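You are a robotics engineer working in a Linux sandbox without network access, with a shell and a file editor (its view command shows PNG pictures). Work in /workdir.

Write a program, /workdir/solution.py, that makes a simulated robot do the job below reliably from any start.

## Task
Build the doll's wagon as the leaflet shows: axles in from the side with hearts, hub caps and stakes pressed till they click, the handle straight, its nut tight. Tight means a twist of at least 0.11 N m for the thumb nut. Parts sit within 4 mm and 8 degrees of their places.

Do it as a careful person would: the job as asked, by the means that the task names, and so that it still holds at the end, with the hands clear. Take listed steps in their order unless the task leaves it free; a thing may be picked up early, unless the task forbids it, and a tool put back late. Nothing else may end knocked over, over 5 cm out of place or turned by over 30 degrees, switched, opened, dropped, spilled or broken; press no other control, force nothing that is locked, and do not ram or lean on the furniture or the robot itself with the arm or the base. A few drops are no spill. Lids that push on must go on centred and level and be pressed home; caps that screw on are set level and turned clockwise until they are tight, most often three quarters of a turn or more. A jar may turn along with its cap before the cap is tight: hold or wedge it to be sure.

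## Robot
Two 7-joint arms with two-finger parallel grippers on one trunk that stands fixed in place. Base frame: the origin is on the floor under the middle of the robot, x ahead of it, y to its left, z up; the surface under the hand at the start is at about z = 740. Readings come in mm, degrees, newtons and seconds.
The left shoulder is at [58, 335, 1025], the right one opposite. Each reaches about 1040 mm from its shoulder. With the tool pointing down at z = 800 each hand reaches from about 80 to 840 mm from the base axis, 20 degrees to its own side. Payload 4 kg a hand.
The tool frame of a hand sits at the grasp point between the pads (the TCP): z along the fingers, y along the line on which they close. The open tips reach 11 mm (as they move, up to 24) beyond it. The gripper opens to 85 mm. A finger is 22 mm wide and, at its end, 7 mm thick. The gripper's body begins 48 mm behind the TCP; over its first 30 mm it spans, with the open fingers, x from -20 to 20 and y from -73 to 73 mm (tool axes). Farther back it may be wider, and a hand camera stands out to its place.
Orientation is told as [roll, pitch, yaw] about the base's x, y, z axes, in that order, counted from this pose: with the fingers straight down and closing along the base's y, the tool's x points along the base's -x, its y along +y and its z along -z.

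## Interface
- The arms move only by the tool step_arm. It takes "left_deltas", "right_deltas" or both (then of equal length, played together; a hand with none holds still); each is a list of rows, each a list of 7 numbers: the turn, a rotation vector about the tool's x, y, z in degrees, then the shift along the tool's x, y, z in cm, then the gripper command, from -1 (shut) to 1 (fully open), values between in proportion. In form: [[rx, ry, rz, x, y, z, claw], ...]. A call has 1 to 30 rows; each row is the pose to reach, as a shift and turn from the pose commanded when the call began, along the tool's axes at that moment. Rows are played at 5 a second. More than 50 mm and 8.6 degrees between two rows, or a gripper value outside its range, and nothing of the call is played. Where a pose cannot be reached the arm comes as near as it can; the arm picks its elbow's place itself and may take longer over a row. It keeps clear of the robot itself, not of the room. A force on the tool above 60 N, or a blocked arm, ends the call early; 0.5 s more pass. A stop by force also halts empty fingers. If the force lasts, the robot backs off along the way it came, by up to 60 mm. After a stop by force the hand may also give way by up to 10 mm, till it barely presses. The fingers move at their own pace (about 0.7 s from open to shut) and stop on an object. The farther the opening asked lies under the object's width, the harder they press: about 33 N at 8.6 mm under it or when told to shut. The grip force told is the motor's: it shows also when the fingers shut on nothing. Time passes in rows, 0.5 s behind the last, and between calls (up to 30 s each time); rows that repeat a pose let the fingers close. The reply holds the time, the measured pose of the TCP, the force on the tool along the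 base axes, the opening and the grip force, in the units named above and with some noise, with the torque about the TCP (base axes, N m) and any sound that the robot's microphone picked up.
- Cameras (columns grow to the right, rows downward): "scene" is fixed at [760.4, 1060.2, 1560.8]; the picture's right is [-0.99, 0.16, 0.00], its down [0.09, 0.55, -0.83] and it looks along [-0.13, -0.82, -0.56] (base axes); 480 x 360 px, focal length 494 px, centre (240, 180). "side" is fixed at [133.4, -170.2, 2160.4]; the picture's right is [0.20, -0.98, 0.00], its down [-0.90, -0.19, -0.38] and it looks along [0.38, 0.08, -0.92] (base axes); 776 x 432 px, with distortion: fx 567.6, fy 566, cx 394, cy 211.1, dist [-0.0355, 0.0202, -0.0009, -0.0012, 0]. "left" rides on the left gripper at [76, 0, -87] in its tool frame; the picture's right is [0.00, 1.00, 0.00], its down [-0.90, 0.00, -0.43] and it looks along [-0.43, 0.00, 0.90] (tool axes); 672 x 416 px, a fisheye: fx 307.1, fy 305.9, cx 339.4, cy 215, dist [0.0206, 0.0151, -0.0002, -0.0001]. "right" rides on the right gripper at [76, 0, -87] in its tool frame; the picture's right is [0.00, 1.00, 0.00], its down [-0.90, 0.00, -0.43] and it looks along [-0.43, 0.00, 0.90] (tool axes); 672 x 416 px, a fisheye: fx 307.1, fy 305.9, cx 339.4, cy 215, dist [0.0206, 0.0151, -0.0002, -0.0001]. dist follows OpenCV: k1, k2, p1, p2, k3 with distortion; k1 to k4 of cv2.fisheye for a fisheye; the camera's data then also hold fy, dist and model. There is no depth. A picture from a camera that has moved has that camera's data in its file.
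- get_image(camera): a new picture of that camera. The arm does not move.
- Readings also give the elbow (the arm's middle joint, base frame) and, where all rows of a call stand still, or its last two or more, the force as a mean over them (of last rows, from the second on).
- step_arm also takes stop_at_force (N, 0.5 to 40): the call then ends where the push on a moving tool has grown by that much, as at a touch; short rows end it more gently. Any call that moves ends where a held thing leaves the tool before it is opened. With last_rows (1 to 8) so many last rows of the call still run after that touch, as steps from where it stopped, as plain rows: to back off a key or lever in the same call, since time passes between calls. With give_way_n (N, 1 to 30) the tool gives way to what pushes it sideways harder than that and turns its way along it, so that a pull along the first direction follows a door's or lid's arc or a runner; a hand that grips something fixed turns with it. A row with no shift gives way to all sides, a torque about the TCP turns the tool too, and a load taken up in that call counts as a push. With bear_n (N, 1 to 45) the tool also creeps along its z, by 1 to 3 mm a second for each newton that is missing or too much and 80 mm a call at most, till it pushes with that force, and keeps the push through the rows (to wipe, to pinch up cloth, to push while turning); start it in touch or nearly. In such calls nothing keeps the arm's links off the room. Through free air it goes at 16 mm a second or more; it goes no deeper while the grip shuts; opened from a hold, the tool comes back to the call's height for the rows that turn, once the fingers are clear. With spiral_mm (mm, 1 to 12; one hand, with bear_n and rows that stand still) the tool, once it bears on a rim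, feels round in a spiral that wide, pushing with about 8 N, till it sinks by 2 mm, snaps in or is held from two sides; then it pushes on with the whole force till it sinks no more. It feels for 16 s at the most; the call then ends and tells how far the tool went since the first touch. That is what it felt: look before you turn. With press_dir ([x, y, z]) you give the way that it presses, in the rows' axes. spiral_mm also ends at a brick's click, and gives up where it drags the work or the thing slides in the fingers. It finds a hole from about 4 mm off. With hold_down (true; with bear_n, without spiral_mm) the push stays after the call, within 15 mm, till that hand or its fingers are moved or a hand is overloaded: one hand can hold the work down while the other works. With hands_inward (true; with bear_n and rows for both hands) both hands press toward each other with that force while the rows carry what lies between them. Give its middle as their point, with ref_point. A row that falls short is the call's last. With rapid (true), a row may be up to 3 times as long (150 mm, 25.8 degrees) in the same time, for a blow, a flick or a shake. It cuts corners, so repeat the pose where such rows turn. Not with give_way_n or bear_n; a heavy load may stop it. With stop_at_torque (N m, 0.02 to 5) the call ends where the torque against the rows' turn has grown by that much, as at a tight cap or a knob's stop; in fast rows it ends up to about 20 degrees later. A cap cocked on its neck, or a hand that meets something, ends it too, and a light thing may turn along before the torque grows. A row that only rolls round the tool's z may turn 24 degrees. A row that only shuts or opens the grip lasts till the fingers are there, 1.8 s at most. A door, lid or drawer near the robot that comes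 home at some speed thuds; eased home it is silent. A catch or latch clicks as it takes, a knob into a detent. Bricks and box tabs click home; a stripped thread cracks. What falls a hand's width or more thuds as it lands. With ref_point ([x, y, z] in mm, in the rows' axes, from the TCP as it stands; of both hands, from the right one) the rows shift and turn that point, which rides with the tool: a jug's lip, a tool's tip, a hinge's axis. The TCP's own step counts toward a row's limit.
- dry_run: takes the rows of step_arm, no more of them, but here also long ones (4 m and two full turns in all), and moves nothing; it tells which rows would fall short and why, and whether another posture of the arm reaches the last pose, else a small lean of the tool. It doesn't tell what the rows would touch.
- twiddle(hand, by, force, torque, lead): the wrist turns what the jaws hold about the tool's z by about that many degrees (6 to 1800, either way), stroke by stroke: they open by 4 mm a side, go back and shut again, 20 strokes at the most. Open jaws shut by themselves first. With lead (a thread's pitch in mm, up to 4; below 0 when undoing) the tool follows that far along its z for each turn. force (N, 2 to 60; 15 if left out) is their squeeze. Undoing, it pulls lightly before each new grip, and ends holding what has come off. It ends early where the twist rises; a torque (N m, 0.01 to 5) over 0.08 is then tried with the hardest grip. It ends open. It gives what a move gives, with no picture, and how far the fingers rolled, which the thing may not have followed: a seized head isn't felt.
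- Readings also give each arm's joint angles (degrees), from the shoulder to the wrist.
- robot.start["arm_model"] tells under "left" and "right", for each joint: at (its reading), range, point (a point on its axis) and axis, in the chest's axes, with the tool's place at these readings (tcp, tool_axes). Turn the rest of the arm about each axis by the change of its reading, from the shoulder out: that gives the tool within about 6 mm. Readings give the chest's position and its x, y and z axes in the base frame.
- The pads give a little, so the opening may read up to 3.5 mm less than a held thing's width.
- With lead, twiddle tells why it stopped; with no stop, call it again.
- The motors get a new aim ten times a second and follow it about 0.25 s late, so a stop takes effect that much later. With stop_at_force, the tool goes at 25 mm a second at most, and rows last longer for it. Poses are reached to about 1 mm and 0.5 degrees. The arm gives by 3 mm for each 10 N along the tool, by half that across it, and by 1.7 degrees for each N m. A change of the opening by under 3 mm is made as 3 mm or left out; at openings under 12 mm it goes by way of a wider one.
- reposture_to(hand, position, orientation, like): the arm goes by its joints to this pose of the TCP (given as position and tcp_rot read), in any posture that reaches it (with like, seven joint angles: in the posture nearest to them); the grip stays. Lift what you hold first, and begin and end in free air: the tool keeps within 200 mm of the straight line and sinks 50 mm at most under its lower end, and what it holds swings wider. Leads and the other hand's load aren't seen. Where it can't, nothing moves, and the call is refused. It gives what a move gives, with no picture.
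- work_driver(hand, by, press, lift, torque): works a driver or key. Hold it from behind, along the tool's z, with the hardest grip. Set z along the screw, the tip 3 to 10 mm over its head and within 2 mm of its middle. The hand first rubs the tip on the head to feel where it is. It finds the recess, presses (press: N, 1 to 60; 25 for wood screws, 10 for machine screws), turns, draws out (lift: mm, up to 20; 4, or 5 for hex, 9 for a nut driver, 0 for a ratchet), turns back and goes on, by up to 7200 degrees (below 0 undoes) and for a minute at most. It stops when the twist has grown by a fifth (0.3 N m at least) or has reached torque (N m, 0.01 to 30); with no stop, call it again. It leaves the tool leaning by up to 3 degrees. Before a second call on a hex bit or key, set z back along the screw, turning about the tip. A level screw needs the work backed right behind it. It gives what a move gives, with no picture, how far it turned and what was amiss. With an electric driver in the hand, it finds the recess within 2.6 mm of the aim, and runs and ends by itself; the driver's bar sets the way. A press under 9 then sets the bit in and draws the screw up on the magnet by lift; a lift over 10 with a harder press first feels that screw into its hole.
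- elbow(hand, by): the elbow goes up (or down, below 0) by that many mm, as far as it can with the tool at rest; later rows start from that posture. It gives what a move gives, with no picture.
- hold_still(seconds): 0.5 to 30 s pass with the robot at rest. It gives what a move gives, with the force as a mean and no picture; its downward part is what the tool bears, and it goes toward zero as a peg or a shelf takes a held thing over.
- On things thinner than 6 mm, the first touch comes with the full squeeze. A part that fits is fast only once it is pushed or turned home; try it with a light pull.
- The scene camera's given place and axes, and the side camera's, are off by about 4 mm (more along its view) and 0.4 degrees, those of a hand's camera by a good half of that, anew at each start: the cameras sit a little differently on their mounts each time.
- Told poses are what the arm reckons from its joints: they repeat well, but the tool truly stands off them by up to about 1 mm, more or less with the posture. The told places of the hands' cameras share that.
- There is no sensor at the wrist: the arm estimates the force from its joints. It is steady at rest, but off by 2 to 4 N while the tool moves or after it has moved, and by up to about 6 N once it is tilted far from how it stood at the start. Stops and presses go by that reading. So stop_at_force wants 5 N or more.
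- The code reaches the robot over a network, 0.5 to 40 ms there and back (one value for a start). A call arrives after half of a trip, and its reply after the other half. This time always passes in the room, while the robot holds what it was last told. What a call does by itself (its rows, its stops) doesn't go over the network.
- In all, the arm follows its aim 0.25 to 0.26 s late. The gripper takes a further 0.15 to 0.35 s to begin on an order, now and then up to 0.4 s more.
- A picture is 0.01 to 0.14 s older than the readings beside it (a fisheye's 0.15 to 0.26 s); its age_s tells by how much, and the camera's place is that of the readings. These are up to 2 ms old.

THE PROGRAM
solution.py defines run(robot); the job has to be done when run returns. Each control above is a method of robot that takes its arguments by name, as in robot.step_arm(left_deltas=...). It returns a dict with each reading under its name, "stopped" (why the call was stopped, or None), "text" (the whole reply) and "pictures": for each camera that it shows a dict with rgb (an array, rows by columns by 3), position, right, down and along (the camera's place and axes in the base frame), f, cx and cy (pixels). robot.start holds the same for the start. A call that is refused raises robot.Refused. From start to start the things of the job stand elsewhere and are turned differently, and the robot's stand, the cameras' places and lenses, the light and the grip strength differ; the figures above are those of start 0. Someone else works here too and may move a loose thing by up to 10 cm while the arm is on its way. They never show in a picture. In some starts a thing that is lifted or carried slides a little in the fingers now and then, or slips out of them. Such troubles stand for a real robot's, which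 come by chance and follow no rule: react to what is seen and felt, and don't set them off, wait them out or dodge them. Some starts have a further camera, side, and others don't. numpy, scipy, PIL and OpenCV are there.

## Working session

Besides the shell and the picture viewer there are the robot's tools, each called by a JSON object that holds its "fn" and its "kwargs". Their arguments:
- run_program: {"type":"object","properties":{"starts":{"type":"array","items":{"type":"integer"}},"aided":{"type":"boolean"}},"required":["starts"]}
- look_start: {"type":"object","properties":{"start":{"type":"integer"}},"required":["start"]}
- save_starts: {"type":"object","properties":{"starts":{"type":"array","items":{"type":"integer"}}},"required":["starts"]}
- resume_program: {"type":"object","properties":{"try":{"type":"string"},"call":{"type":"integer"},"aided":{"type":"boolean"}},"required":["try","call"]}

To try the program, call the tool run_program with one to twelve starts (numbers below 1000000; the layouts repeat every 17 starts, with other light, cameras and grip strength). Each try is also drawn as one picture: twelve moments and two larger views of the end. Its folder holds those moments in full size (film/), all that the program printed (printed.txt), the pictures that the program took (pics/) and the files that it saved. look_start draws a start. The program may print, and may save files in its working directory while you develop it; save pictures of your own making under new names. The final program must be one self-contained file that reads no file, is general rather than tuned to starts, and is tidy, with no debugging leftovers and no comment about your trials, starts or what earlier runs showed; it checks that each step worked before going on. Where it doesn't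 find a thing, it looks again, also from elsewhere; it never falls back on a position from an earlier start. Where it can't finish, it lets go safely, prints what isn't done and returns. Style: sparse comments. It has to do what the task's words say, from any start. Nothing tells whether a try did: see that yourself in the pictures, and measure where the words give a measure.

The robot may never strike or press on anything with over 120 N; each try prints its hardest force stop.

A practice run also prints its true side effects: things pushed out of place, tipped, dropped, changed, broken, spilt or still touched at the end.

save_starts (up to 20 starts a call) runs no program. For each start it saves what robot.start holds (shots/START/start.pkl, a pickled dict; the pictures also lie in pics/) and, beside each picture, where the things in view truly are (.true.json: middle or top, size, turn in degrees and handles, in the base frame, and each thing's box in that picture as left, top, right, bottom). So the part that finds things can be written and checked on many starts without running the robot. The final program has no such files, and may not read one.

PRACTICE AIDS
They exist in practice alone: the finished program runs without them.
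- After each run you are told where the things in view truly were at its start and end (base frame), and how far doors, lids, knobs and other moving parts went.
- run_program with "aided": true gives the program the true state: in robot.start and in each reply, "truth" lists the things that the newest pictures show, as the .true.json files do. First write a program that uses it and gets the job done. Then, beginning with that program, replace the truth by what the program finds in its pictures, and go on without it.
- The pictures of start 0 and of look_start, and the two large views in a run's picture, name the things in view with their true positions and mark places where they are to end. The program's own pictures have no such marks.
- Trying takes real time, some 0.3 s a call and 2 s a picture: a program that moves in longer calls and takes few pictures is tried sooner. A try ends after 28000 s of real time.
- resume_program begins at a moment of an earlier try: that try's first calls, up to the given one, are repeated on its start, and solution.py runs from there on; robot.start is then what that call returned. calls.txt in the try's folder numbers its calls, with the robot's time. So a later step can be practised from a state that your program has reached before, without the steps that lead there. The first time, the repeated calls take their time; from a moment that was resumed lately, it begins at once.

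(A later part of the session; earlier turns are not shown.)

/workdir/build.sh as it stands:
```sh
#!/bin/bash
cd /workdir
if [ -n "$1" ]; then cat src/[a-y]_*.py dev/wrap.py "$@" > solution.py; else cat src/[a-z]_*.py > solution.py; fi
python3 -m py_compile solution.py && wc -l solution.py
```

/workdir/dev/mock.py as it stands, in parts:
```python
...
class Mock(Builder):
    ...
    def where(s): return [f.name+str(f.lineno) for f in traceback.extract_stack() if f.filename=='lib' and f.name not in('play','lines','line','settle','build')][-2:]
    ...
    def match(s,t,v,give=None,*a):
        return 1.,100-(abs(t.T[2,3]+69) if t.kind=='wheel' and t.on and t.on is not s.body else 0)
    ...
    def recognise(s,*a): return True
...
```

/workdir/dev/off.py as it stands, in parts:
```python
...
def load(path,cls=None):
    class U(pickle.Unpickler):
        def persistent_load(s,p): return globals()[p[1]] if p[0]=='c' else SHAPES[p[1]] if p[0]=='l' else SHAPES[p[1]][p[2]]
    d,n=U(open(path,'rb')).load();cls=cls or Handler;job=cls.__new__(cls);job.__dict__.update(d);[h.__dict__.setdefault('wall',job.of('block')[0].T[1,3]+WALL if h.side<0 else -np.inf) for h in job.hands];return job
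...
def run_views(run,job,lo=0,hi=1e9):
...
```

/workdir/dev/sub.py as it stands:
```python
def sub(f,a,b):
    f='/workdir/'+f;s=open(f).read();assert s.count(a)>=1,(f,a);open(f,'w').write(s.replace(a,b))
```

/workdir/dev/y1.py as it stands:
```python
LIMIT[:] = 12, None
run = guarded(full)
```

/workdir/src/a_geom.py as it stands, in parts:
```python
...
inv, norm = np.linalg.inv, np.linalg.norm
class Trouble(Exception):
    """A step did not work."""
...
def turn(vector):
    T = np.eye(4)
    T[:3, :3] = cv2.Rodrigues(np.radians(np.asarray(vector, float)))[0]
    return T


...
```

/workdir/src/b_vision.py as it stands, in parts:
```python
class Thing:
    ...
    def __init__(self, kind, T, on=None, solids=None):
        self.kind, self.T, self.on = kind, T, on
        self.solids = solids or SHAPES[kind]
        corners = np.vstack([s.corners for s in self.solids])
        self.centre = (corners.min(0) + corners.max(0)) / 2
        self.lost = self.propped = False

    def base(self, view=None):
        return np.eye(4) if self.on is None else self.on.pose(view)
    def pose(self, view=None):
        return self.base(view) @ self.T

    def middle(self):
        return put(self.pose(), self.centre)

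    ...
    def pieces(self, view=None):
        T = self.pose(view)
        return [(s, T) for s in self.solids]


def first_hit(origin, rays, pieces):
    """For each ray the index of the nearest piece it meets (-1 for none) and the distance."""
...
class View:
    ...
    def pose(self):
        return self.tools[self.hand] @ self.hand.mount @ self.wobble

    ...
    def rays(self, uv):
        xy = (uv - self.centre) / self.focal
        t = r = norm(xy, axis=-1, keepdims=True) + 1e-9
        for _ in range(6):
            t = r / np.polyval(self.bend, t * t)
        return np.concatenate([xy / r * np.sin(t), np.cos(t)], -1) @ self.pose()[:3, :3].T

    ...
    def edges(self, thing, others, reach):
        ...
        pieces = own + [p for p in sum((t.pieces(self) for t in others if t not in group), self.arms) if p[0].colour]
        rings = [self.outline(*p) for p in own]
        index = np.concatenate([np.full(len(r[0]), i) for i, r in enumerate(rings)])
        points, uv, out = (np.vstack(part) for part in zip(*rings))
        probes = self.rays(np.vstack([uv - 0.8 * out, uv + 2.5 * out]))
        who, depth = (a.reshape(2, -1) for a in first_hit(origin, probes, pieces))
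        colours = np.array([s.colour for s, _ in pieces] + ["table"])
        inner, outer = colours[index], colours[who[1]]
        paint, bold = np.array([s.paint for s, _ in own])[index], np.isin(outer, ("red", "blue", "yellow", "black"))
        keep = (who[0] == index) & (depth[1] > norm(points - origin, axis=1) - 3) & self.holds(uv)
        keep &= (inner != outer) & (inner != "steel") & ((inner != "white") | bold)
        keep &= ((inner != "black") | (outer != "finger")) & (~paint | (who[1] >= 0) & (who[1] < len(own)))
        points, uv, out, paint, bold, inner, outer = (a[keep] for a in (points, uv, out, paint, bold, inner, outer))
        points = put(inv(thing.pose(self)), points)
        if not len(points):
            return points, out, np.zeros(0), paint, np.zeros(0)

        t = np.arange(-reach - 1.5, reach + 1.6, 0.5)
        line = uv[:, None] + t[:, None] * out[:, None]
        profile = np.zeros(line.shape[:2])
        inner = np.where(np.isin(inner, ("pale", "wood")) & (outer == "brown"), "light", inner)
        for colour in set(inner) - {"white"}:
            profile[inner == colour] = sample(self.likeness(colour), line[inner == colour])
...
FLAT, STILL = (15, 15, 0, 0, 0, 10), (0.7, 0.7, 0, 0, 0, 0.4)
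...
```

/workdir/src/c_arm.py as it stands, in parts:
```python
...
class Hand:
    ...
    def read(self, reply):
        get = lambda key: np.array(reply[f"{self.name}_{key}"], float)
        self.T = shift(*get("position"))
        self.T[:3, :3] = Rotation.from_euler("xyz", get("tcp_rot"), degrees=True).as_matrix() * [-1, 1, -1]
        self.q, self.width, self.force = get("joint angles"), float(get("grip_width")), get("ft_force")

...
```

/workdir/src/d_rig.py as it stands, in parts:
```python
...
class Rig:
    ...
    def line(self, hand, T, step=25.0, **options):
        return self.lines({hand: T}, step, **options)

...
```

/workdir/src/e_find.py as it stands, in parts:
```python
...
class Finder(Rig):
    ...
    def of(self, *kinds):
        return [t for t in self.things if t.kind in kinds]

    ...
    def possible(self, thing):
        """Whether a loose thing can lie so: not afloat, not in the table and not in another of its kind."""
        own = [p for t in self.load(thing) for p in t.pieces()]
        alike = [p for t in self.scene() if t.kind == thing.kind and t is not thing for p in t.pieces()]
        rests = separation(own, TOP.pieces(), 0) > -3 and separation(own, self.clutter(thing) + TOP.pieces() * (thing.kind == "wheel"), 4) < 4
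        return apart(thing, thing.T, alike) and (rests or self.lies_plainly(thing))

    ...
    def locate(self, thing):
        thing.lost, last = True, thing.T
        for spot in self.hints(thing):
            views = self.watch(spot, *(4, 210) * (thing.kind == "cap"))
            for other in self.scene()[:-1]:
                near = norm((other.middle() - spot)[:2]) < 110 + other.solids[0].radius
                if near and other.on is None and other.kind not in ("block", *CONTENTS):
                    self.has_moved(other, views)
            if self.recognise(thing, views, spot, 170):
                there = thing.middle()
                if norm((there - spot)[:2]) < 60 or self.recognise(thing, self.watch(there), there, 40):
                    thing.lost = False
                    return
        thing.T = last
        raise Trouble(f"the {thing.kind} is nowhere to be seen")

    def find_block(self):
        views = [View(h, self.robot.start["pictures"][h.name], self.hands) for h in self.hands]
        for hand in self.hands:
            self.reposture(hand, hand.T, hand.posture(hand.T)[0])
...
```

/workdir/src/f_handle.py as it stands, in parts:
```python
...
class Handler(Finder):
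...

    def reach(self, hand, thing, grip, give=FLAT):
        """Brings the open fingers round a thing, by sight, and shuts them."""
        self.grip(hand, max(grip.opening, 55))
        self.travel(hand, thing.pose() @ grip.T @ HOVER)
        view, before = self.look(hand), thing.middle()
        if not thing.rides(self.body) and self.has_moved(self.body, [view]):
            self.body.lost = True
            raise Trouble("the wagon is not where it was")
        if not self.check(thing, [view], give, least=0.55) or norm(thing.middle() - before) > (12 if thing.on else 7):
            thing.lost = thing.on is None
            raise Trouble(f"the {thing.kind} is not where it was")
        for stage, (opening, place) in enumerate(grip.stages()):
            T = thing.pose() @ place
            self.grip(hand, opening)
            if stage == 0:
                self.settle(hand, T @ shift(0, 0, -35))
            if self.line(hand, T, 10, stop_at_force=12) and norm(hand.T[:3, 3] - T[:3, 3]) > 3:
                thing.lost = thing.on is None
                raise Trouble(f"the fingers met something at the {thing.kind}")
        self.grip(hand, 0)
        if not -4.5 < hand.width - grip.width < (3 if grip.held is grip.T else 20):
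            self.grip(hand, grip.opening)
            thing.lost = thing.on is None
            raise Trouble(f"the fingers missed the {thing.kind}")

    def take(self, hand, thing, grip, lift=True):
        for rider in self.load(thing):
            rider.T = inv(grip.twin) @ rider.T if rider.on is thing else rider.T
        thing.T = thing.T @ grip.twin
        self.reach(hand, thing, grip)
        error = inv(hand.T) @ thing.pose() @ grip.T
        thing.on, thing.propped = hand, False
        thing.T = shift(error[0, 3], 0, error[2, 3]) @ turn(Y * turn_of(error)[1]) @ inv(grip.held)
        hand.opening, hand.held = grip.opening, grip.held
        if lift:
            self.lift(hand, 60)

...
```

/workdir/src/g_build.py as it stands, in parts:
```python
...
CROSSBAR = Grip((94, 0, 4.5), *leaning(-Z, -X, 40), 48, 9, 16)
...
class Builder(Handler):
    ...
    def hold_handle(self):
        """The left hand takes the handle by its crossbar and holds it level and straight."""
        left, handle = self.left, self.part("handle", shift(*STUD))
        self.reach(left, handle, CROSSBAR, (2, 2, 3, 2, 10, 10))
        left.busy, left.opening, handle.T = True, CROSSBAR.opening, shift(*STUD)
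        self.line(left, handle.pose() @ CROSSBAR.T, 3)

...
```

```bash
cd /workdir && python3 - <<'E'
exec(open('dev/sub.py').read())
sub('src/g_build.py','''holds it level and straight."""''','''holds it level and straight, allowing for the nut's
        twist, which turns the body a shade."""''')
sub('src/g_build.py','''self.line(left, handle.pose() @ CROSSBAR.T, 3)''','''self.line(left, handle.pose() @ turn(-Z) @ CROSSBAR.T, 3)''')
E
./build.sh dev/y1.py
```

```text
2283 solution.py
```

{"fn": "run_program", "kwargs": {"starts": [2053,2054,2055,2056,2057,2058,2059,2060]}}

```text
start 2053: the program ran to its end; ended at 2671 s after 1360 calls; force stops 0; side effects: none; picture: runs/059_start2053/film.png
truly, at the start (base frame, mm): doll wagon body middle [605.0, -65.0, 768.0], turned 94.0 degrees; wagon axle middle [690.0, 293.0, 761.0], turned 172.0 degrees; wagon wheel middle [420.0, 200.0, 774.0], turned -57.0 degrees; wagon wheel middle [464.0, 133.0, 774.0], turned -57.0 degrees; wagon axle middle [734.0, 288.0, 761.0], turned 172.0 degrees; wagon wheel middle [467.0, 230.0, 774.0], turned -57.0 degrees; wagon wheel middle [511.0, 163.0, 774.0], turned -57.0 degrees; long side rail middle [446.0, -196.0, 745.0], turned 96.0 degrees; short end rail middle [712.0, -293.0, 745.0], turned -115.0 degrees; long side rail middle [457.0, -422.0, 745.0], turned 135.0 degrees; short end rail middle [852.0, -316.0, 745.0], turned -169.0 degrees; wagon handle middle [555.0, -269.0, 744.0], turned -16.0 degrees; hub cap middle [698.0, -86.0, 746.0], turned 112.0 degrees; hub cap middle [742.0, 53.0, 746.0], turned -69.0 degrees; corner stake middle [668.0, -313.0, 748.0], turned 145.0 degrees; corner stake middle [488.0, -54.0, 748.0], turned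 -93.0 degrees
truly, at the end (base frame, mm): doll wagon body middle [512.0, -110.0, 782.0], turned 79.0 degrees; wagon axle middle [520.0, -85.0, 767.0], turned 79.0 degrees; wagon wheel middle [432.0, -194.0, 768.0], turned -102.0 degrees; wagon wheel middle [455.0, -72.0, 768.0], turned -101.0 degrees; wagon axle middle [496.0, -207.0, 767.0], turned 79.0 degrees; wagon wheel middle [578.0, -97.0, 768.0], turned 79.0 degrees; wagon wheel middle [555.0, -219.0, 768.0], turned 79.0 degrees; long side rail middle [546.0, -153.0, 827.0], turned 79.0 degrees; short end rail middle [490.0, -230.0, 837.0], turned -11.0 degrees; long side rail middle [465.0, -137.0, 827.0], turned -101.0 degrees; short end rail middle [523.0, -60.0, 837.0], turned -12.0 degrees; wagon handle middle [541.0, 35.0, 784.0], turned 79.0 degrees; hub cap middle [418.0, -192.0, 767.0], turned 79.0 degrees; hub cap middle [442.0, -70.0, 767.0], turned 79.0 degrees; corner stake middle [563.0, -68.0, 826.0], turned -147.0 degrees; corner stake middle [530.0, -239.0, 826.0], turned 64.0 degrees
front axle: the fingers missed the body
rear rail: something slipped from the right hand
left: [] 2646

start 2054: the program ran to its end; ended at 2686 s after 1422 calls; force stops 0; side effects: none; picture: runs/059_start2054/film.png
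truly, at the start (base frame, mm): doll wagon body middle [658.0, -17.0, 768.0], turned 88.0 degrees; wagon axle middle [620.0, 273.0, 761.0], turned -171.0 degrees; wagon wheel middle [455.0, 236.0, 774.0], turned -76.0 degrees; wagon wheel middle [474.0, 158.0, 774.0], turned -76.0 degrees; wagon axle middle [663.0, 280.0, 761.0], turned -171.0 degrees; wagon wheel middle [509.0, 249.0, 774.0], turned -76.0 degrees; wagon wheel middle [528.0, 172.0, 774.0], turned -76.0 degrees; long side rail middle [548.0, -257.0, 745.0], turned -2.0 degrees; short end rail middle [753.0, -341.0, 745.0], turned -6.0 degrees; long side rail middle [532.0, -412.0, 745.0], turned -13.0 degrees; short end rail middle [870.0, -336.0, 745.0], turned -106.0 degrees; wagon handle middle [462.0, -96.0, 744.0], turned 1.0 degrees; hub cap middle [714.0, 166.0, 746.0], turned 80.0 degrees; hub cap middle [708.0, -209.0, 746.0], turned 166.0 degrees; corner stake middle [830.0, 315.0, 748.0], turned 176.0 degrees; corner stake middle [850.0, 274.0, 748.0], turned -9.0 degrees
truly, at the end (base frame, mm): doll wagon body middle [491.0, -113.0, 782.0], turned 81.0 degrees; wagon axle middle [476.0, -210.0, 767.0], turned 81.0 degrees; wagon wheel middle [411.0, -199.0, 768.0], turned -100.0 degrees; wagon wheel middle [538.0, -220.0, 768.0], turned 81.0 degrees; wagon axle middle [496.0, -88.0, 767.0], turned -100.0 degrees; wagon wheel middle [431.0, -77.0, 768.0], turned -99.0 degrees; wagon wheel middle [557.0, -98.0, 768.0], turned 80.0 degrees; long side rail middle [525.0, -155.0, 827.0], turned 81.0 degrees; short end rail middle [470.0, -234.0, 837.0], turned -9.0 degrees; long side rail middle [444.0, -141.0, 827.0], turned -99.0 degrees; short end rail middle [499.0, -62.0, 837.0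], turned 170.0 degrees; wagon handle middle [516.0, 32.0, 784.0], turned 80.0 degrees; hub cap middle [418.0, -74.0, 767.0], turned 80.0 degrees; hub cap middle [398.0, -197.0, 767.0], turned -99.0 degrees; corner stake middle [429.0, -228.0, 826.0], turned 80.0 degrees; corner stake middle [540.0, -70.0, 826.0], turned 94.0 degrees
front axle: the fingers missed the handle
turning the wagon over: something slipped from the left hand
front rail: the fingers missed the short rail
left: [] 2660

start 2055: the program ran to its end; ended at 2455 s after 1519 calls; force stops 0; side effects: none; picture: runs/059_start2055/film.png
truly, at the start (base frame, mm): doll wagon body middle [643.0, 60.0, 768.0], turned 95.0 degrees; wagon axle middle [659.0, 331.0, 761.0], turned -178.0 degrees; wagon wheel middle [528.0, 437.0, 774.0], turned -106.0 degrees; wagon wheel middle [505.0, 361.0, 774.0], turned -106.0 degrees; wagon axle middle [703.0, 333.0, 761.0], turned -178.0 degrees; wagon wheel middle [582.0, 422.0, 774.0], turned -106.0 degrees; wagon wheel middle [559.0, 345.0, 774.0], turned -106.0 degrees; long side rail middle [866.0, -310.0, 745.0], turned -137.0 degrees; short end rail middle [670.0, -183.0, 745.0], turned -167.0 degrees; long side rail middle [450.0, -42.0, 745.0], turned -25.0 degrees; short end rail middle [473.0, -216.0, 745.0], turned 32.0 degrees; wagon handle middle [450.0, 163.0, 744.0], turned 132.0 degrees; hub cap middle [751.0, 222.0, 746.0], turned -136.0 degrees; hub cap middle [563.0, 249.0, 746.0], turned -100.0 degrees; corner stake middle [480.0, -9.0, 748.0], turned -153.0 degrees; corner stake middle [577.0, 232.0, 748.0], turned -84.0 degrees
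truly, at the end (base frame, mm): doll wagon body middle [489.0, -117.0, 782.0], turned 80.0 degrees; wagon axle middle [495.0, -91.0, 767.0], turned 80.0 degrees; wagon wheel middle [556.0, -102.0, 768.0], turned -100.0 degrees; wagon wheel middle [409.0, -204.0, 768.0], turned -100.0 degrees; wagon axle middle [472.0, -215.0, 767.0], turned -100.0 degrees; wagon wheel middle [533.0, -225.0, 768.0], turned 80.0 degrees; wagon wheel middle [430.0, -80.0, 768.0], turned -100.0 degrees; long side rail middle [241.0, -130.0, 745.0], turned 135.0 degrees; short end rail middle [670.0, -183.0, 745.0], turned -167.0 degrees; long side rail middle [524.0, -160.0, 827.0], turned 80.0 degrees; short end rail middle [470.0, -365.0, 745.0], turned -30.0 degrees; wagon handle middle [450.0, 163.0, 744.0], turned 132.0 degrees; hub cap middle [417.0, -78.0, 767.0], turned -100.0 degrees; hub cap middle [394.0, -201.0, 767.0], turned 80.0 degrees; corner stake middle [509.0, -246.0, 826.0], turned -54.0 degrees; corner stake middle [426.0, -231.0, 826.0], turned -39.0 degrees
front axle: the body is not where it was
left rail: something slipped from the right hand
left rail: the long rail is not where it was
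left rail: the fingers missed the long rail
left rail: the fingers missed the long rail
left rail: the long rail is not where it was
left rail: the fingers missed the long rail
left rail: the long rail is not where it was
left rail: the fingers missed the long rail
left: ['left rail', 'rear rail'] 2429

start 2056: the program ran to its end; ended at 2641 s after 1346 calls; force stops 0; side effects: none; picture: runs/059_start2056/film.png
truly, at the start (base frame, mm): doll wagon body middle [621.0, -39.0, 768.0], turned 99.0 degrees; wagon axle middle [644.0, 296.0, 761.0], turned -179.0 degrees; wagon wheel middle [504.0, 309.0, 774.0], turned -122.0 degrees; wagon wheel middle [461.0, 241.0, 774.0], turned -122.0 degrees; wagon axle middle [688.0, 296.0, 761.0], turned -179.0 degrees; wagon wheel middle [551.0, 280.0, 774.0], turned -122.0 degrees; wagon wheel middle [509.0, 212.0, 774.0], turned -122.0 degrees; long side rail middle [627.0, -352.0, 745.0], turned 0.0 degrees; short end rail middle [741.0, -255.0, 745.0], turned -101.0 degrees; long side rail middle [550.0, -477.0, 745.0], turned -51.0 degrees; short end rail middle [744.0, -492.0, 745.0], turned -82.0 degrees; wagon handle middle [503.0, -267.0, 744.0], turned 8.0 degrees; hub cap middle [817.0, 360.0, 746.0], turned -169.0 degrees; hub cap middle [463.0, -19.0, 746.0], turned 96.0 degrees; corner stake middle [480.0, -59.0, 748.0], turned 85.0 degrees; corner stake middle [526.0, -300.0, 748.0], turned -154.0 degrees
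truly, at the end (base frame, mm): doll wagon body middle [514.0, -86.0, 782.0], turned 79.0 degrees; wagon axle middle [519.0, -61.0, 767.0], turned 79.0 degrees; wagon wheel middle [556.0, -195.0, 768.0], turned 79.0 degrees; wagon wheel middle [433.0, -170.0, 768.0], turned -102.0 degrees; wagon axle middle [497.0, -183.0, 767.0], turned 79.0 degrees; wagon wheel middle [580.0, -74.0, 768.0], turned 78.0 degrees; wagon wheel middle [456.0, -48.0, 768.0], turned -102.0 degrees; long side rail middle [548.0, -130.0, 827.0], turned 79.0 degrees; short end rail middle [490.0, -206.0, 837.0], turned 169.0 degrees; long side rail middle [466.0, -113.0, 827.0], turned -101.0 degrees; short end rail middle [524.0, -37.0, 837.0], turned -11.0 degrees; wagon handle middle [542.0, 58.0, 784.0], turned 80.0 degrees; hub cap middle [420.0, -167.0, 767.0], turned -101.0 degrees; corner stake middle [531.0, -215.0, 826.0], turned 64.0 degrees; corner stake middle [449.0, -199.0, 826.0], turned 96.0 degrees; corner stake middle [482.0, -28.0, 826.0], turned -56.0 degrees
front axle: the body is not where it was
front axle: something slipped from the right hand
front rail: something slipped from the right hand
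left: [] 2616

start 2057: the program ran to its end; ended at 2541 s after 1252 calls; force stops 0; side effects: none; picture: runs/059_start2057/film.png
truly, at the start (base frame, mm): doll wagon body middle [614.0, -65.0, 768.0], turned 93.0 degrees; wagon axle middle [657.0, 260.0, 761.0], turned -174.0 degrees; wagon wheel middle [468.0, 244.0, 774.0], turned -74.0 degrees; wagon wheel middle [491.0, 167.0, 774.0], turned -74.0 degrees; wagon axle middle [701.0, 264.0, 761.0], turned -174.0 degrees; wagon wheel middle [522.0, 260.0, 774.0], turned -74.0 degrees; wagon wheel middle [544.0, 183.0, 774.0], turned -74.0 degrees; long side rail middle [481.0, -11.0, 745.0], turned 82.0 degrees; short end rail middle [764.0, -351.0, 745.0], turned 170.0 degrees; long side rail middle [535.0, -422.0, 745.0], turned 41.0 degrees; short end rail middle [796.0, -465.0, 745.0], turned 66.0 degrees; wagon handle middle [627.0, -286.0, 744.0], turned -21.0 degrees; hub cap middle [792.0, 281.0, 746.0], turned -40.0 degrees; hub cap middle [789.0, 204.0, 746.0], turned 96.0 degrees; corner stake middle [659.0, 120.0, 748.0], turned -23.0 degrees; corner stake middle [495.0, -134.0, 748.0], turned -82.0 degrees
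truly, at the end (base frame, mm): doll wagon body middle [492.0, -111.0, 782.0], turned 80.0 degrees; wagon axle middle [476.0, -207.0, 767.0], turned 80.0 degrees; wagon wheel middle [412.0, -196.0, 768.0], turned -101.0 degrees; wagon wheel middle [537.0, -218.0, 768.0], turned -99.0 degrees; wagon axle middle [499.0, -87.0, 767.0], turned 79.0 degrees; wagon wheel middle [435.0, -74.0, 768.0], turned -101.0 degrees; wagon wheel middle [558.0, -98.0, 768.0], turned 79.0 degrees; long side rail middle [527.0, -155.0, 827.0], turned 80.0 degrees; short end rail middle [470.0, -231.0, 837.0], turned 169.0 degrees; long side rail middle [445.0, -138.0, 827.0], turned 79.0 degrees; short end rail middle [502.0, -62.0, 837.0], turned 169.0 degrees; wagon handle middle [519.0, 34.0, 784.0], turned 79.0 degrees; hub cap middle [422.0, -72.0, 767.0], turned 79.0 degrees; hub cap middle [399.0, -193.0, 767.0], turned -100.0 degrees; corner stake middle [429.0, -224.0, 826.0], turned -71.0 degrees; corner stake middle [460.0, -53.0, 826.0], turned -174.0 degrees
left: [] 2518

start 2058: the program ran to its end; ended at 2722 s after 1533 calls; force stops 0; side effects: none; picture: runs/059_start2058/film.png
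truly, at the start (base frame, mm): doll wagon body middle [597.0, 20.0, 768.0], turned 89.0 degrees; wagon axle middle [670.0, 280.0, 761.0], turned 145.0 degrees; wagon wheel middle [490.0, 409.0, 774.0], turned -79.0 degrees; wagon wheel middle [505.0, 331.0, 774.0], turned -79.0 degrees; wagon axle middle [706.0, 255.0, 761.0], turned 145.0 degrees; wagon wheel middle [545.0, 420.0, 774.0], turned -79.0 degrees; wagon wheel middle [560.0, 342.0, 774.0], turned -79.0 degrees; long side rail middle [583.0, -206.0, 745.0], turned -164.0 degrees; short end rail middle [755.0, -287.0, 745.0], turned -91.0 degrees; long side rail middle [637.0, -397.0, 745.0], turned 87.0 degrees; short end rail middle [476.0, -309.0, 745.0], turned -179.0 degrees; wagon handle middle [871.0, -280.0, 744.0], turned 64.0 degrees; hub cap middle [805.0, 355.0, 746.0], turned -116.0 degrees; hub cap middle [691.0, -5.0, 746.0], turned -49.0 degrees; corner stake middle [674.0, -160.0, 748.0], turned -121.0 degrees; corner stake middle [699.0, -251.0, 748.0], turned 141.0 degrees
truly, at the end (base frame, mm): doll wagon body middle [513.0, -115.0, 782.0], turned 79.0 degrees; wagon axle middle [496.0, -211.0, 767.0], turned 79.0 degrees; wagon wheel middle [432.0, -198.0, 768.0], turned -102.0 degrees; wagon wheel middle [556.0, -223.0, 768.0], turned -101.0 degrees; wagon axle middle [519.0, -90.0, 767.0], turned 78.0 degrees; wagon wheel middle [579.0, -102.0, 768.0], turned 78.0 degrees; wagon wheel middle [455.0, -76.0, 768.0], turned -101.0 degrees; long side rail middle [465.0, -141.0, 827.0], turned -102.0 degrees; short end rail middle [489.0, -235.0, 837.0], turned -12.0 degrees; long side rail middle [547.0, -159.0, 827.0], turned -101.0 degrees; short end rail middle [524.0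, -65.0, 837.0], turned 169.0 degrees; wagon handle middle [542.0, 30.0, 784.0], turned 79.0 degrees; hub cap middle [442.0, -74.0, 767.0], turned -102.0 degrees; hub cap middle [418.0, -196.0, 767.0], turned -101.0 degrees; corner stake middle [482.0, -56.0, 826.0], turned 94.0 degrees; corner stake middle [530.0, -243.0, 826.0], turned 122.0 degrees
left: [] 2693

start 2059: the program ran to its end; ended at 2650 s after 1378 calls; force stops 0; side effects: none; picture: runs/059_start2059/film.png
truly, at the start (base frame, mm): doll wagon body middle [644.0, 26.0, 768.0], turned 86.0 degrees; wagon axle middle [674.0, 298.0, 761.0], turned -180.0 degrees; wagon wheel middle [562.0, 301.0, 774.0], turned -90.0 degrees; wagon wheel middle [562.0, 221.0, 774.0], turned -90.0 degrees; wagon axle middle [718.0, 298.0, 761.0], turned -180.0 degrees; wagon wheel middle [618.0, 301.0, 774.0], turned -90.0 degrees; wagon wheel middle [618.0, 221.0, 774.0], turned -90.0 degrees; long side rail middle [584.0, -295.0, 745.0], turned -1.0 degrees; short end rail middle [749.0, -216.0, 745.0], turned -95.0 degrees; long side rail middle [534.0, -415.0, 745.0], turned 56.0 degrees; short end rail middle [743.0, -356.0, 745.0], turned -113.0 degrees; wagon handle middle [500.0, -12.0, 744.0], turned -111.0 degrees; hub cap middle [763.0, 110.0, 746.0], turned -143.0 degrees; hub cap middle [610.0, -199.0, 746.0], turned 157.0 degrees; corner stake middle [760.0, 329.0, 748.0], turned 153.0 degrees; corner stake middle [542.0, -177.0, 748.0], turned -93.0 degrees
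truly, at the end (base frame, mm): doll wagon body middle [511.0, -70.0, 782.0], turned 79.0 degrees; wagon axle middle [518.0, -46.0, 767.0], turned 79.0 degrees; wagon wheel middle [576.0, -58.0, 768.0], turned -101.0 degrees; wagon wheel middle [554.0, -179.0, 768.0], turned -101.0 degrees; wagon axle middle [493.0, -167.0, 767.0], turned 79.0 degrees; wagon wheel middle [454.0, -33.0, 768.0], turned -102.0 degrees; wagon wheel middle [430.0, -155.0, 768.0], turned -102.0 degrees; long side rail middle [544.0, -114.0, 827.0], turned -101.0 degrees; short end rail middle [520.0, -21.0, 837.0], turned -11.0 degrees; long side rail middle [464.0, -97.0, 827.0], turned 79.0 degrees; short end rail middle [486.0, -191.0, 837.0], turned 168.0 degrees; wagon handle middle [540.0, 74.0, 784.0], turned 79.0 degrees; hub cap middle [416.0, -152.0, 767.0], turned -101.0 degrees; hub cap middle [440.0, -30.0, 767.0], turned -101.0 degrees; corner stake middle [528.0, -199.0, 826.0], turned 85.0 degrees; corner stake middle [446.0, -183.0, 826.0], turned -41.0 degrees
turning the wagon over: something slipped from the right hand
handle: the fingers missed the handle
left: [] 2625

start 2060: the program ran to its end; ended at 2628 s after 1424 calls; force stops 0; side effects: none; picture: runs/059_start2060/film.png
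truly, at the start (base frame, mm): doll wagon body middle [605.0, 49.0, 768.0], turned 90.0 degrees; wagon axle middle [700.0, 372.0, 761.0], turned -175.0 degrees; wagon wheel middle [501.0, 398.0, 774.0], turned -103.0 degrees; wagon wheel middle [484.0, 320.0, 774.0], turned -103.0 degrees; wagon axle middle [744.0, 375.0, 761.0], turned -175.0 degrees; wagon wheel middle [556.0, 386.0, 774.0], turned -103.0 degrees; wagon wheel middle [538.0, 308.0, 774.0], turned -103.0 degrees; long side rail middle [540.0, -224.0, 745.0], turned 8.0 degrees; short end rail middle [651.0, -372.0, 745.0], turned -147.0 degrees; long side rail middle [554.0, -300.0, 745.0], turned 178.0 degrees; short end rail middle [706.0, -192.0, 745.0], turned 61.0 degrees; wagon handle middle [416.0, 49.0, 744.0], turned 29.0 degrees; hub cap middle [689.0, 163.0, 746.0], turned -18.0 degrees; hub cap middle [506.0, 198.0, 746.0], turned -82.0 degrees; corner stake middle [691.0, 228.0, 748.0], turned -6.0 degrees; corner stake middle [437.0, 180.0, 748.0], turned 131.0 degrees
truly, at the end (base frame, mm): doll wagon body middle [508.0, -100.0, 782.0], turned 80.0 degrees; wagon axle middle [515.0, -75.0, 767.0], turned 79.0 degrees; wagon wheel middle [553.0, -207.0, 768.0], turned 80.0 degrees; wagon wheel middle [428.0, -184.0, 768.0], turned -101.0 degrees; wagon axle middle [492.0, -196.0, 767.0], turned -100.0 degrees; wagon wheel middle [574.0, -86.0, 768.0], turned 80.0 degrees; wagon wheel middle [451.0, -63.0, 768.0], turned -100.0 degrees; long side rail middle [462.0, -127.0, 827.0], turned 80.0 degrees; short end rail middle [518.0, -50.0, 837.0], turned -10.0 degrees; long side rail middle [542.0, -143.0, 827.0], turned 80.0 degrees; short end rail middle [487.0, -220.0,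 837.0], turned 169.0 degrees; wagon handle middle [535.0, 45.0, 784.0], turned 80.0 degrees; hub cap middle [414.0, -182.0, 767.0], turned -100.0 degrees; hub cap middle [437.0, -60.0, 767.0], turned -101.0 degrees; corner stake middle [476.0, -42.0, 826.0], turned -25.0 degrees; corner stake middle [445.0, -213.0, 826.0], turned 49.0 degrees
left: [] 2603
```

```bash
cd /workdir && grep -l leant runs/059*/log.txt; ./lg 059_start2055 'TROUBLE' 130; n=$(./lg 059_start2055 'TROUBLE some' | head -1 | sed 's/^\[\([0-9]*\).*/\1/'); H=60 W=170 ./tr 059_start2055 $((n-12)) $((n+200))
```

```text
[266 448s] TROUBLE the body is not where it was ['build:2096', '_att:2260', 'attempt:2111', 'fit_axle:1780', 'reach:1297']
[1220 2021s] TROUBLE something slipped from the right hand ['g:2240', 'present:1656', 'both_views:1627', 'travel:839', 'play:742']
[1271 2095s] TROUBLE the long rail is not where it was ['clear:1462', 'move_aside:1426', 'g:2240', 'take:1316', 'reach:1297']
[1308 2152s] TROUBLE the fingers missed the long rail ['clear:1462', 'move_aside:1426', 'g:2240', 'take:1316', 'reach:1310']
[1345 2208s] TROUBLE the fingers missed the long rail ['clear:1462', 'move_aside:1426', 'g:2240', 'take:1316', 'reach:1310']
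[1382 2260s] TROUBLE the long rail is not where it was ['clear:1462', 'move_aside:1426', 'g:2240', 'take:1316', 'reach:1297']
[1426 2322s] TROUBLE the fingers missed the long rail ['clear:1462', 'move_aside:1426', 'g:2240', 'take:1316', 'reach:1310']
[1461 2370s] TROUBLE the long rail is not where it was ['clear:1462', 'move_aside:1426', 'g:2240', 'take:1316', 'reach:1297']
[1504 2429s] TROUBLE the fingers missed the long rail ['clear:1462', 'move_aside:1426', 'g:2240', 'take:1316', 'reach:1310']
1220 step_ r 8 [ 444.2 -140.2 988.1] w 0.0 F [ 1.6 0.5 -1. ]   row 3 the held thing left the tool; the commanded pose is now the measured one
1220 TROUBLE something slipped from the right hand travel:839 play:742
1220 > tidy_up
1228 fit#135 see_body body on - q=0.87 ok moved [-0.2 -0. -0. ] [-0. 0. -0.] 
1228 > locate long rail [ 443.8 -142.3 963.8]
1247 fit#137 recognise long rail ok propped moved [ 74.9 2.6 -129.1] at [ 518.7 -139.7 834.7] 
1263 fit#138 recognise long rail ok propped moved [8.4 0.6 2.7] at [ 527.1 -139.1 837.3] 
1263 STEP left rail
1263 > take left long rail [ 527.1 -139.1 837.3] slant 129 at [-0.1 22.5 19.2] open 24 pen 0.0
1271 fit#140 reach long rail on - q=0.41 FAIL moved [ 0.5 -2.7 0. ] [-0. 0. -0.1] 
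1271 TROUBLE the long rail is not where it was take:1316 reach:1297
1271 > tidy_up
1278 fit#141 see_body body on - q=0.85 ok moved [ 0.4 -0. -0. ] [ 0. -0. 0.1] 
1278 > locate long rail [ 527.1 -139.1 837.3]
1297 fit#144 recognise long rail ok propped moved [ -6.2 -27. 0.8] at [ 520.9 -166. 838.1] 
1297 STEP left rail
1297 > take right long rail [ 520.9 -166. 838.1] slant 130 at [ -0.1 -22.3 19.4] open 24 pen 0.2
1303 fit#146 reach long rail on - q=0.58 ok moved [0.4 0.5 0. ] [ 0. 0. -0.] 
1308 TROUBLE the fingers missed the long rail take:1316 reach:1310
1308 > tidy_up
1316 fit#147 see_body body on - q=0.85 ok moved [-0.2 -0.2 0. ] [-0. 0. -0.1] 
1316 > locate long rail [ 521.3 -165.6 838.1]
1335 fit#150 recognise long rail ok propped moved [-1.1 -5.4 -0.1] at [ 520.2 -171. 838. ] 
1335 STEP left rail
1335 > take right long rail [ 520.2 -171. 838. ] slant 130 at [ -0.1 -22.3 19.4] open 24 pen 0.2
1340 fit#152 reach long rail on - q=0.57 ok moved [1. 4.3 0. ] [ 0. 0. -0.1] 
1345 TROUBLE the fingers missed the long rail take:1316 reach:1310
1345 > tidy_up
1352 fit#153 see_body body on - q=0.83 ok moved [ 0.1 0.2 -0. ] [-0. -0. 0.1] 
1352 > locate long rail [ 521.2 -166.7 838. ]
1370 fit#156 recognise long rail ok propped moved [-1.4 -4.6 0.2] at [ 519.8 -171.3 838.3] 
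1370 STEP left rail
1370 > take right long rail [ 519.8 -171.3 838.3] slant 127 at [ 1.1 -24.1 20.4] open 24 pen 0.5
1382 fit#158 reach long rail on - q=0.50 FAIL moved [ 0.1 -3.3 0. ] [ 0. 0. -0.] 
1382 TROUBLE the long rail is not where it was take:1316 reach:1297
1382 > tidy_up
1390 fit#159 see_body body on - q=0.86 ok moved [-0.2 -0.1 0. ] [-0. 0. -0.1] 
1390 > locate long rail [ 519.8 -171.3 838.3]
1409 fit#162 recognise long rail ok propped moved [ 0.4 0.8 -0.9] at [ 520.2 -170.4 837.4] 
1409 STEP left rail
1409 > take right long rail [ 520.2 -170.4 837.4] slant 131 at [ 24.9 -22.1 19.6] open 24 pen 0.6
```

View /workdir/runs/059_start2055/film.png

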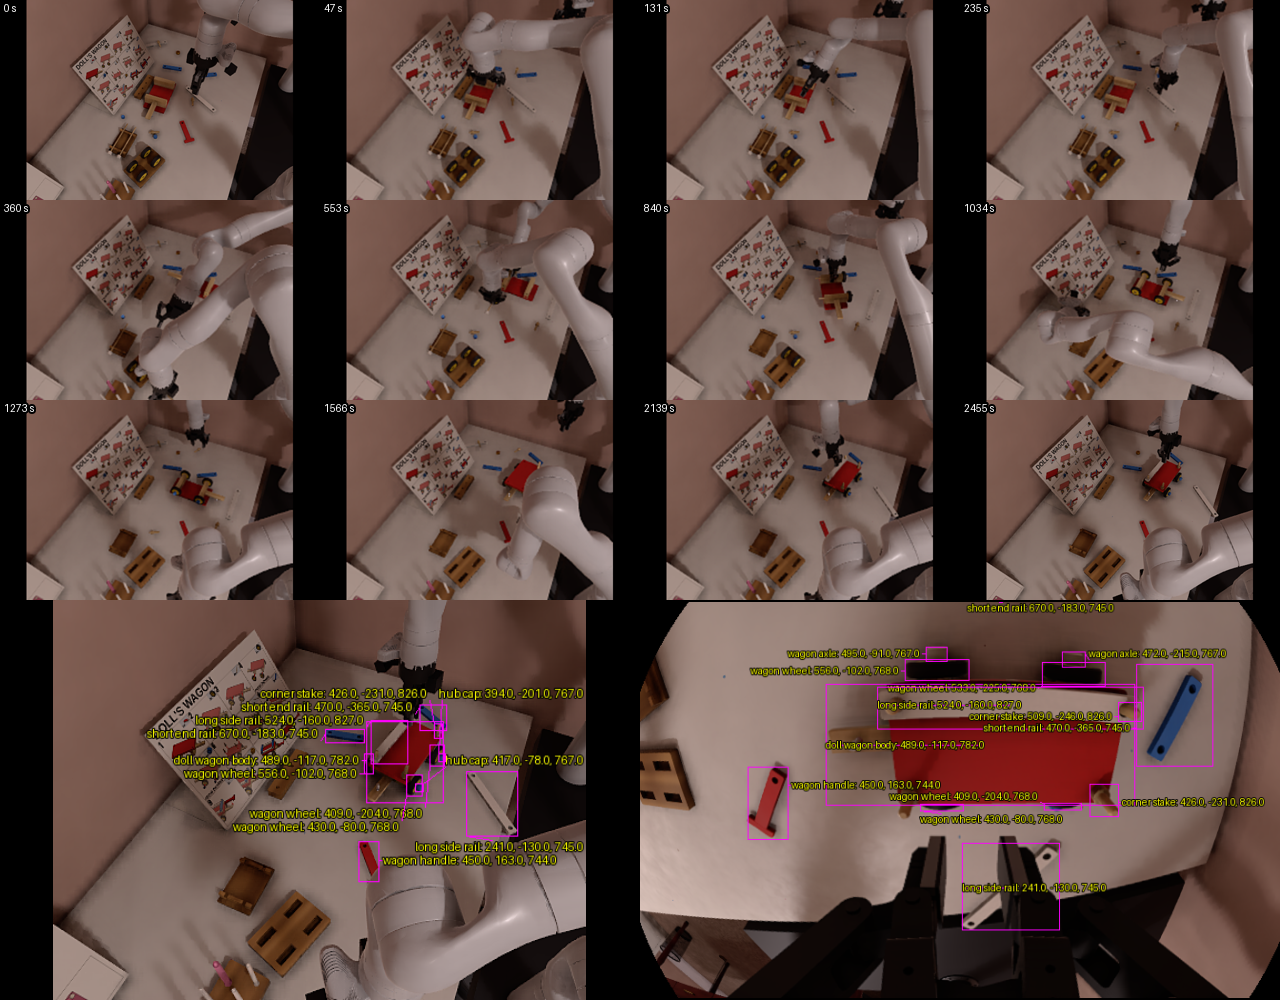

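```bash
cd /workdir && cat dev/off.py | head -70; ls runs/059_start2055/mark_12*
```

```text
import sys,pickle,json,glob,time,os,warnings
src=''.join(open(f).read() for f in sorted(glob.glob('/workdir/src/[a-y]_*.py')))
exec(compile(src,'lib','exec'))
np.set_printoptions(precision=2,suppress=True,linewidth=170)
class Rob: pass
def hands_of(start):
    r=Rob();r.start=pickle.load(open(f'/workdir/shots/{start}/start.pkl','rb'));return {n:Hand(r.start,n) for n in('left','right')},r
def old_views(run,start):
    H,r=hands_of(start);V=[]
    for n in H: V.append(View(H[n],r.start['pictures'][n],H.values()));V[-1].tag='start'
    for l in pickle.load(open(f'/workdir/runs/{run}/log.pkl','rb')):
        for h in H.values():
            if h.name+'_position' in l['o']: h.read(l['o'])
        v=View(H[l['hand']],l['pic'],H.values());v.tag=l['tag'];V.append(v)
    return H,V
def truth(start):
    T={}
    for f in glob.glob(f'/workdir/shots/{start}/pics/*.true.json'):
        for t in json.load(open(f))['things']: T[t['name'],tuple(t['centre'])]=t
    return list(T.values())
def draw(v,things,others,scale=3,crop=True,reach=2,pad=25):
    im=cv2.resize(np.clip(v.rgb[...,::-1]*190,0,255).astype(np.uint8),None,fx=scale,fy=scale,interpolation=cv2.INTER_CUBIC);U=[]
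    for t in things:
        P,out,tg,found,idx=v.edges(t,others,reach)
        uv=v.project(put(t.pose(v),P));U.append(uv)
        for u,n,g,f in zip(uv,out,tg,found):
            e=g-u@n;c=(0,255,0) if f and abs(e)<1.3 else (255,0,255)
            cv2.circle(im,tuple(((u+.5)*scale*16-8).astype(int)),16,c,-1,cv2.LINE_AA,4)
    U=np.vstack(U)
    if crop and len(U):
        a=np.maximum(U.min(0)-pad,0).astype(int)*scale;b=(U.max(0)+pad).astype(int)*scale;im=im[a[1]:b[1],a[0]:b[0]]
    return im[::-1,::-1].copy()
def sheet(ims,f='/workdir/v/a.png',W=1800):
    rows=[[]]
    for i in ims:
        if sum(k.shape[1]+4 for k in rows[-1])+i.shape[1]>W and rows[-1]: rows.append([])
        rows[-1].append(i)
    rows=[np.hstack([cv2.copyMakeBorder(i,0,max(k.shape[0] for k in r)+4-i.shape[0],0,4,0) for i in r]) for r in rows]
    w=max(r.shape[1] for r in rows);cv2.imwrite(f,np.vstack([cv2.copyMakeBorder(r,0,0,0,w-r.shape[1],0) for r in rows]))
def pic_views(run,start):
    H,r=hands_of(start);V=[]
    for f in sorted(glob.glob(f'/workdir/runs/{run}/pics/*_left.json')+glob.glob(f'/workdir/runs/{run}/pics/*_right.json')):
        p=json.load(open(f));p['rgb']=cv2.imread(f[:-4]+'png')[...,::-1];h=H[f[:-5].split('_')[-1]]
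        h.T=frame(p['position'],p['along'],p['right'])@inv(MOUNT);h.q=None;V.append(View(h,p,[h]))
    return H,V
def load(path,cls=None):
    class U(pickle.Unpickler):
        def persistent_load(s,p): return globals()[p[1]] if p[0]=='c' else SHAPES[p[1]] if p[0]=='l' else SHAPES[p[1]][p[2]]
    d,n=U(open(path,'rb')).load();cls=cls or Handler;job=cls.__new__(cls);job.__dict__.update(d);[h.__dict__.setdefault('wall',job.of('block')[0].T[1,3]+WALL if h.side<0 else -np.inf) for h in job.hands];return job
def why(job,h,t,G,poses):
  for g in G:
    for P in poses:
      for T in (P@g.T,P@g.T@HOVER):
        q,s=h.posture(T);pc=h.pieces(T,g.opening,q)
        gaps={o.kind+str(i):round(separation(pc,o.pieces(),12),1) for i,o in enumerate(job.things+job.fixed+[TOP])}
        print(T[:3,3],None if q is None else q.round(),round(s,2),{k:float(v) for k,v in gaps.items() if v<12})
def run_views(run,job,lo=0,hi=1e9):
    d=glob.glob(f'/workdir/runs/{run}*')[0];f=open(d+'/views.pkl','rb');V=[]
    import hashlib
    pics={}
    for p in glob.glob(d+'/pics/*_left.png')+glob.glob(d+'/pics/*_right.png'):
        n=int(os.path.basename(p).split('_')[0])
        if lo-3<=n<=hi*1.2: im=np.ascontiguousarray(cv2.imread(p)[...,::-1]);pics[hashlib.md5(im.tobytes()).hexdigest()]=im
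    while True:
        try: r=pickle.load(f)
        except EOFError: break
        if lo<=r['n']<=hi and ('jpg' in r or r['md5'] in pics):
            for h in job.hands: h.T,h.q,h.width,h.mount,h.tint=r['hands'][h.name]
            v=View(getattr(job,r['hand']),dict(r['pic'],rgb=cv2.imdecode(r['jpg'],1) if 'jpg' in r else pics[r['md5']]),job.hands);v.n=r['n'];V.append(v)
    return V
runs/059_start2055/mark_1263.pkl
runs/059_start2055/mark_1297.pkl
```

```bash
cd /workdir && cat > /tmp/t1.py <<'E'
exec(open('/workdir/dev/off.py').read())
job=load('/workdir/runs/059_start2055/mark_1263.pkl',Builder)
t=[t for t in job.of('long rail') if t.on is None][0]
for lo,hi in((1229,1247),(1248,1263),(1279,1297),(1317,1335),(1353,1370)):
    V=run_views('059_start2055',job,lo,hi)
    t.lost=True;T0=t.T;t0=time.time()
    r=job.recognise(t,V,np.array([443.8,-142.3,750]),170)
    print(len(V),r,t.middle(),t.propped,job.match(t,V,STILL,3),round(time.time()-t0,1));t.T=T0
E
python3 /tmp/t1.py
python3 - <<'E'
exec(open('/workdir/dev/sub.py').read())
sub('src/b_vision.py','''        paint, bold = np.array''','''        behind = colours[len(own):][first_hit(origin, self.rays(uv - 2.5 * out), pieces[len(own):])[0]]
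        paint, bold = np.array''')
sub('src/b_vision.py','''keep &= (inner != outer) & (inner != "steel")''','''keep &= (inner != outer) & (inner != behind) & (inner != "steel")''')
E
python3 /tmp/t1.py
```

```text
2 True [ 518.71 -139.68  834.68] True (np.float64(0.8260869565217391), np.float64(81.0)) 3.6
2 True [ 527.1  -139.08  837.34] True (np.float64(0.5605536332179931), np.float64(73.1)) 3.5
2 False [ 527.1  -139.08  837.33] True (np.float64(0.4981132075471698), np.float64(38.900000000000006)) 3.6
2 False [ 527.1  -139.08  837.33] True (np.float64(0.4855072463768116), np.float64(34.599999999999994)) 4.0
2 True [ 527.47 -147.88  842.84] True (np.float64(0.6307692307692307), np.float64(48.400000000000006)) 3.9
2 False [ 527.1  -139.08  837.33] True (np.float64(0.0), np.float64(-7.0)) 4.2
2 False [ 527.1  -139.08  837.33] True (np.float64(0.05223880597014925), np.float64(-81.89999999999999)) 4.1
2 False [ 527.1  -139.08  837.33] True (np.float64(0.36538461538461536), np.float64(-16.400000000000006)) 3.9
2 False [ 527.1  -139.08  837.33] True (np.float64(0.3788546255506608), np.float64(-12.699999999999989)) 4.5
2 False [ 527.1  -139.08  837.33] True (np.float64(0.38427947598253276), np.float64(-10.699999999999989)) 4.5
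```

```bash
cd /workdir && python3 - <<'E'
exec(open('/workdir/dev/sub.py').read())
sub('src/b_vision.py','''keep &= (inner != outer) & (inner != behind) & (inner != "steel") & ((inner != "white") | bold)
        keep &= ((inner != "black") | (outer != "finger")) & (~paint | (who[1] >= 0) & (who[1] < len(own)))
''','''keep &= (inner != outer) & (inner != "steel") & ((inner != "white") | bold)
        keep &= (inner != "black") | (outer != "finger")
        # An edge that a known thing of the same colour accounts for is no evidence.
        keep &= np.where(paint, (who[1] >= 0) & (who[1] < len(own)), inner != behind)
''')
sub('src/b_vision.py','''        self.lost = self.propped = False
''','''        self.lost = self.propped = False
        self.misses = []
''')
sub('src/e_find.py','''"""Whether a loose thing can lie so: not afloat, not in the table and not in another of its kind."""
''','''"""Whether a loose thing can lie so: not afloat, not in the table, not in another of its kind and not where
        it was missed twice."""
        if sum(norm(miss - thing.middle()) < 50 for miss in thing.misses) > 1:
            return False
''')
sub('src/e_find.py','''        thing.T = last
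        raise Trouble(f"the {thing.kind} is nowhere to be seen")
''','''        thing.T = last
        if len(thing.misses) < 2:
            raise Trouble(f"the {thing.kind} is nowhere to be seen")
        thing.misses = []
        self.locate(thing)
''')
s=open('src/f_handle.py').read()
a=s.index('    def reach(self');b=s.index('    def take(self')
print(s[a:b])
E
```

```text
    def reach(self, hand, thing, grip, give=FLAT):
        """Brings the open fingers round a thing, by sight, and shuts them."""
        self.grip(hand, max(grip.opening, 55))
        self.travel(hand, thing.pose() @ grip.T @ HOVER)
        view, before = self.look(hand), thing.middle()
        if not thing.rides(self.body) and self.has_moved(self.body, [view]):
            self.body.lost = True
            raise Trouble("the wagon is not where it was")
        if not self.check(thing, [view], give, least=0.55) or norm(thing.middle() - before) > (12 if thing.on else 7):
            thing.lost = thing.on is None
            raise Trouble(f"the {thing.kind} is not where it was")
        for stage, (opening, place) in enumerate(grip.stages()):
            T = thing.pose() @ place
            self.grip(hand, opening)
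            if stage == 0:
                self.settle(hand, T @ shift(0, 0, -35))
            if self.line(hand, T, 10, stop_at_force=12) and norm(hand.T[:3, 3] - T[:3, 3]) > 3:
                thing.lost = thing.on is None
                raise Trouble(f"the fingers met something at the {thing.kind}")
        self.grip(hand, 0)
        if not -4.5 < hand.width - grip.width < (3 if grip.held is grip.T else 20):
            self.grip(hand, grip.opening)
            thing.lost = thing.on is None
            raise Trouble(f"the fingers missed the {thing.kind}")
```

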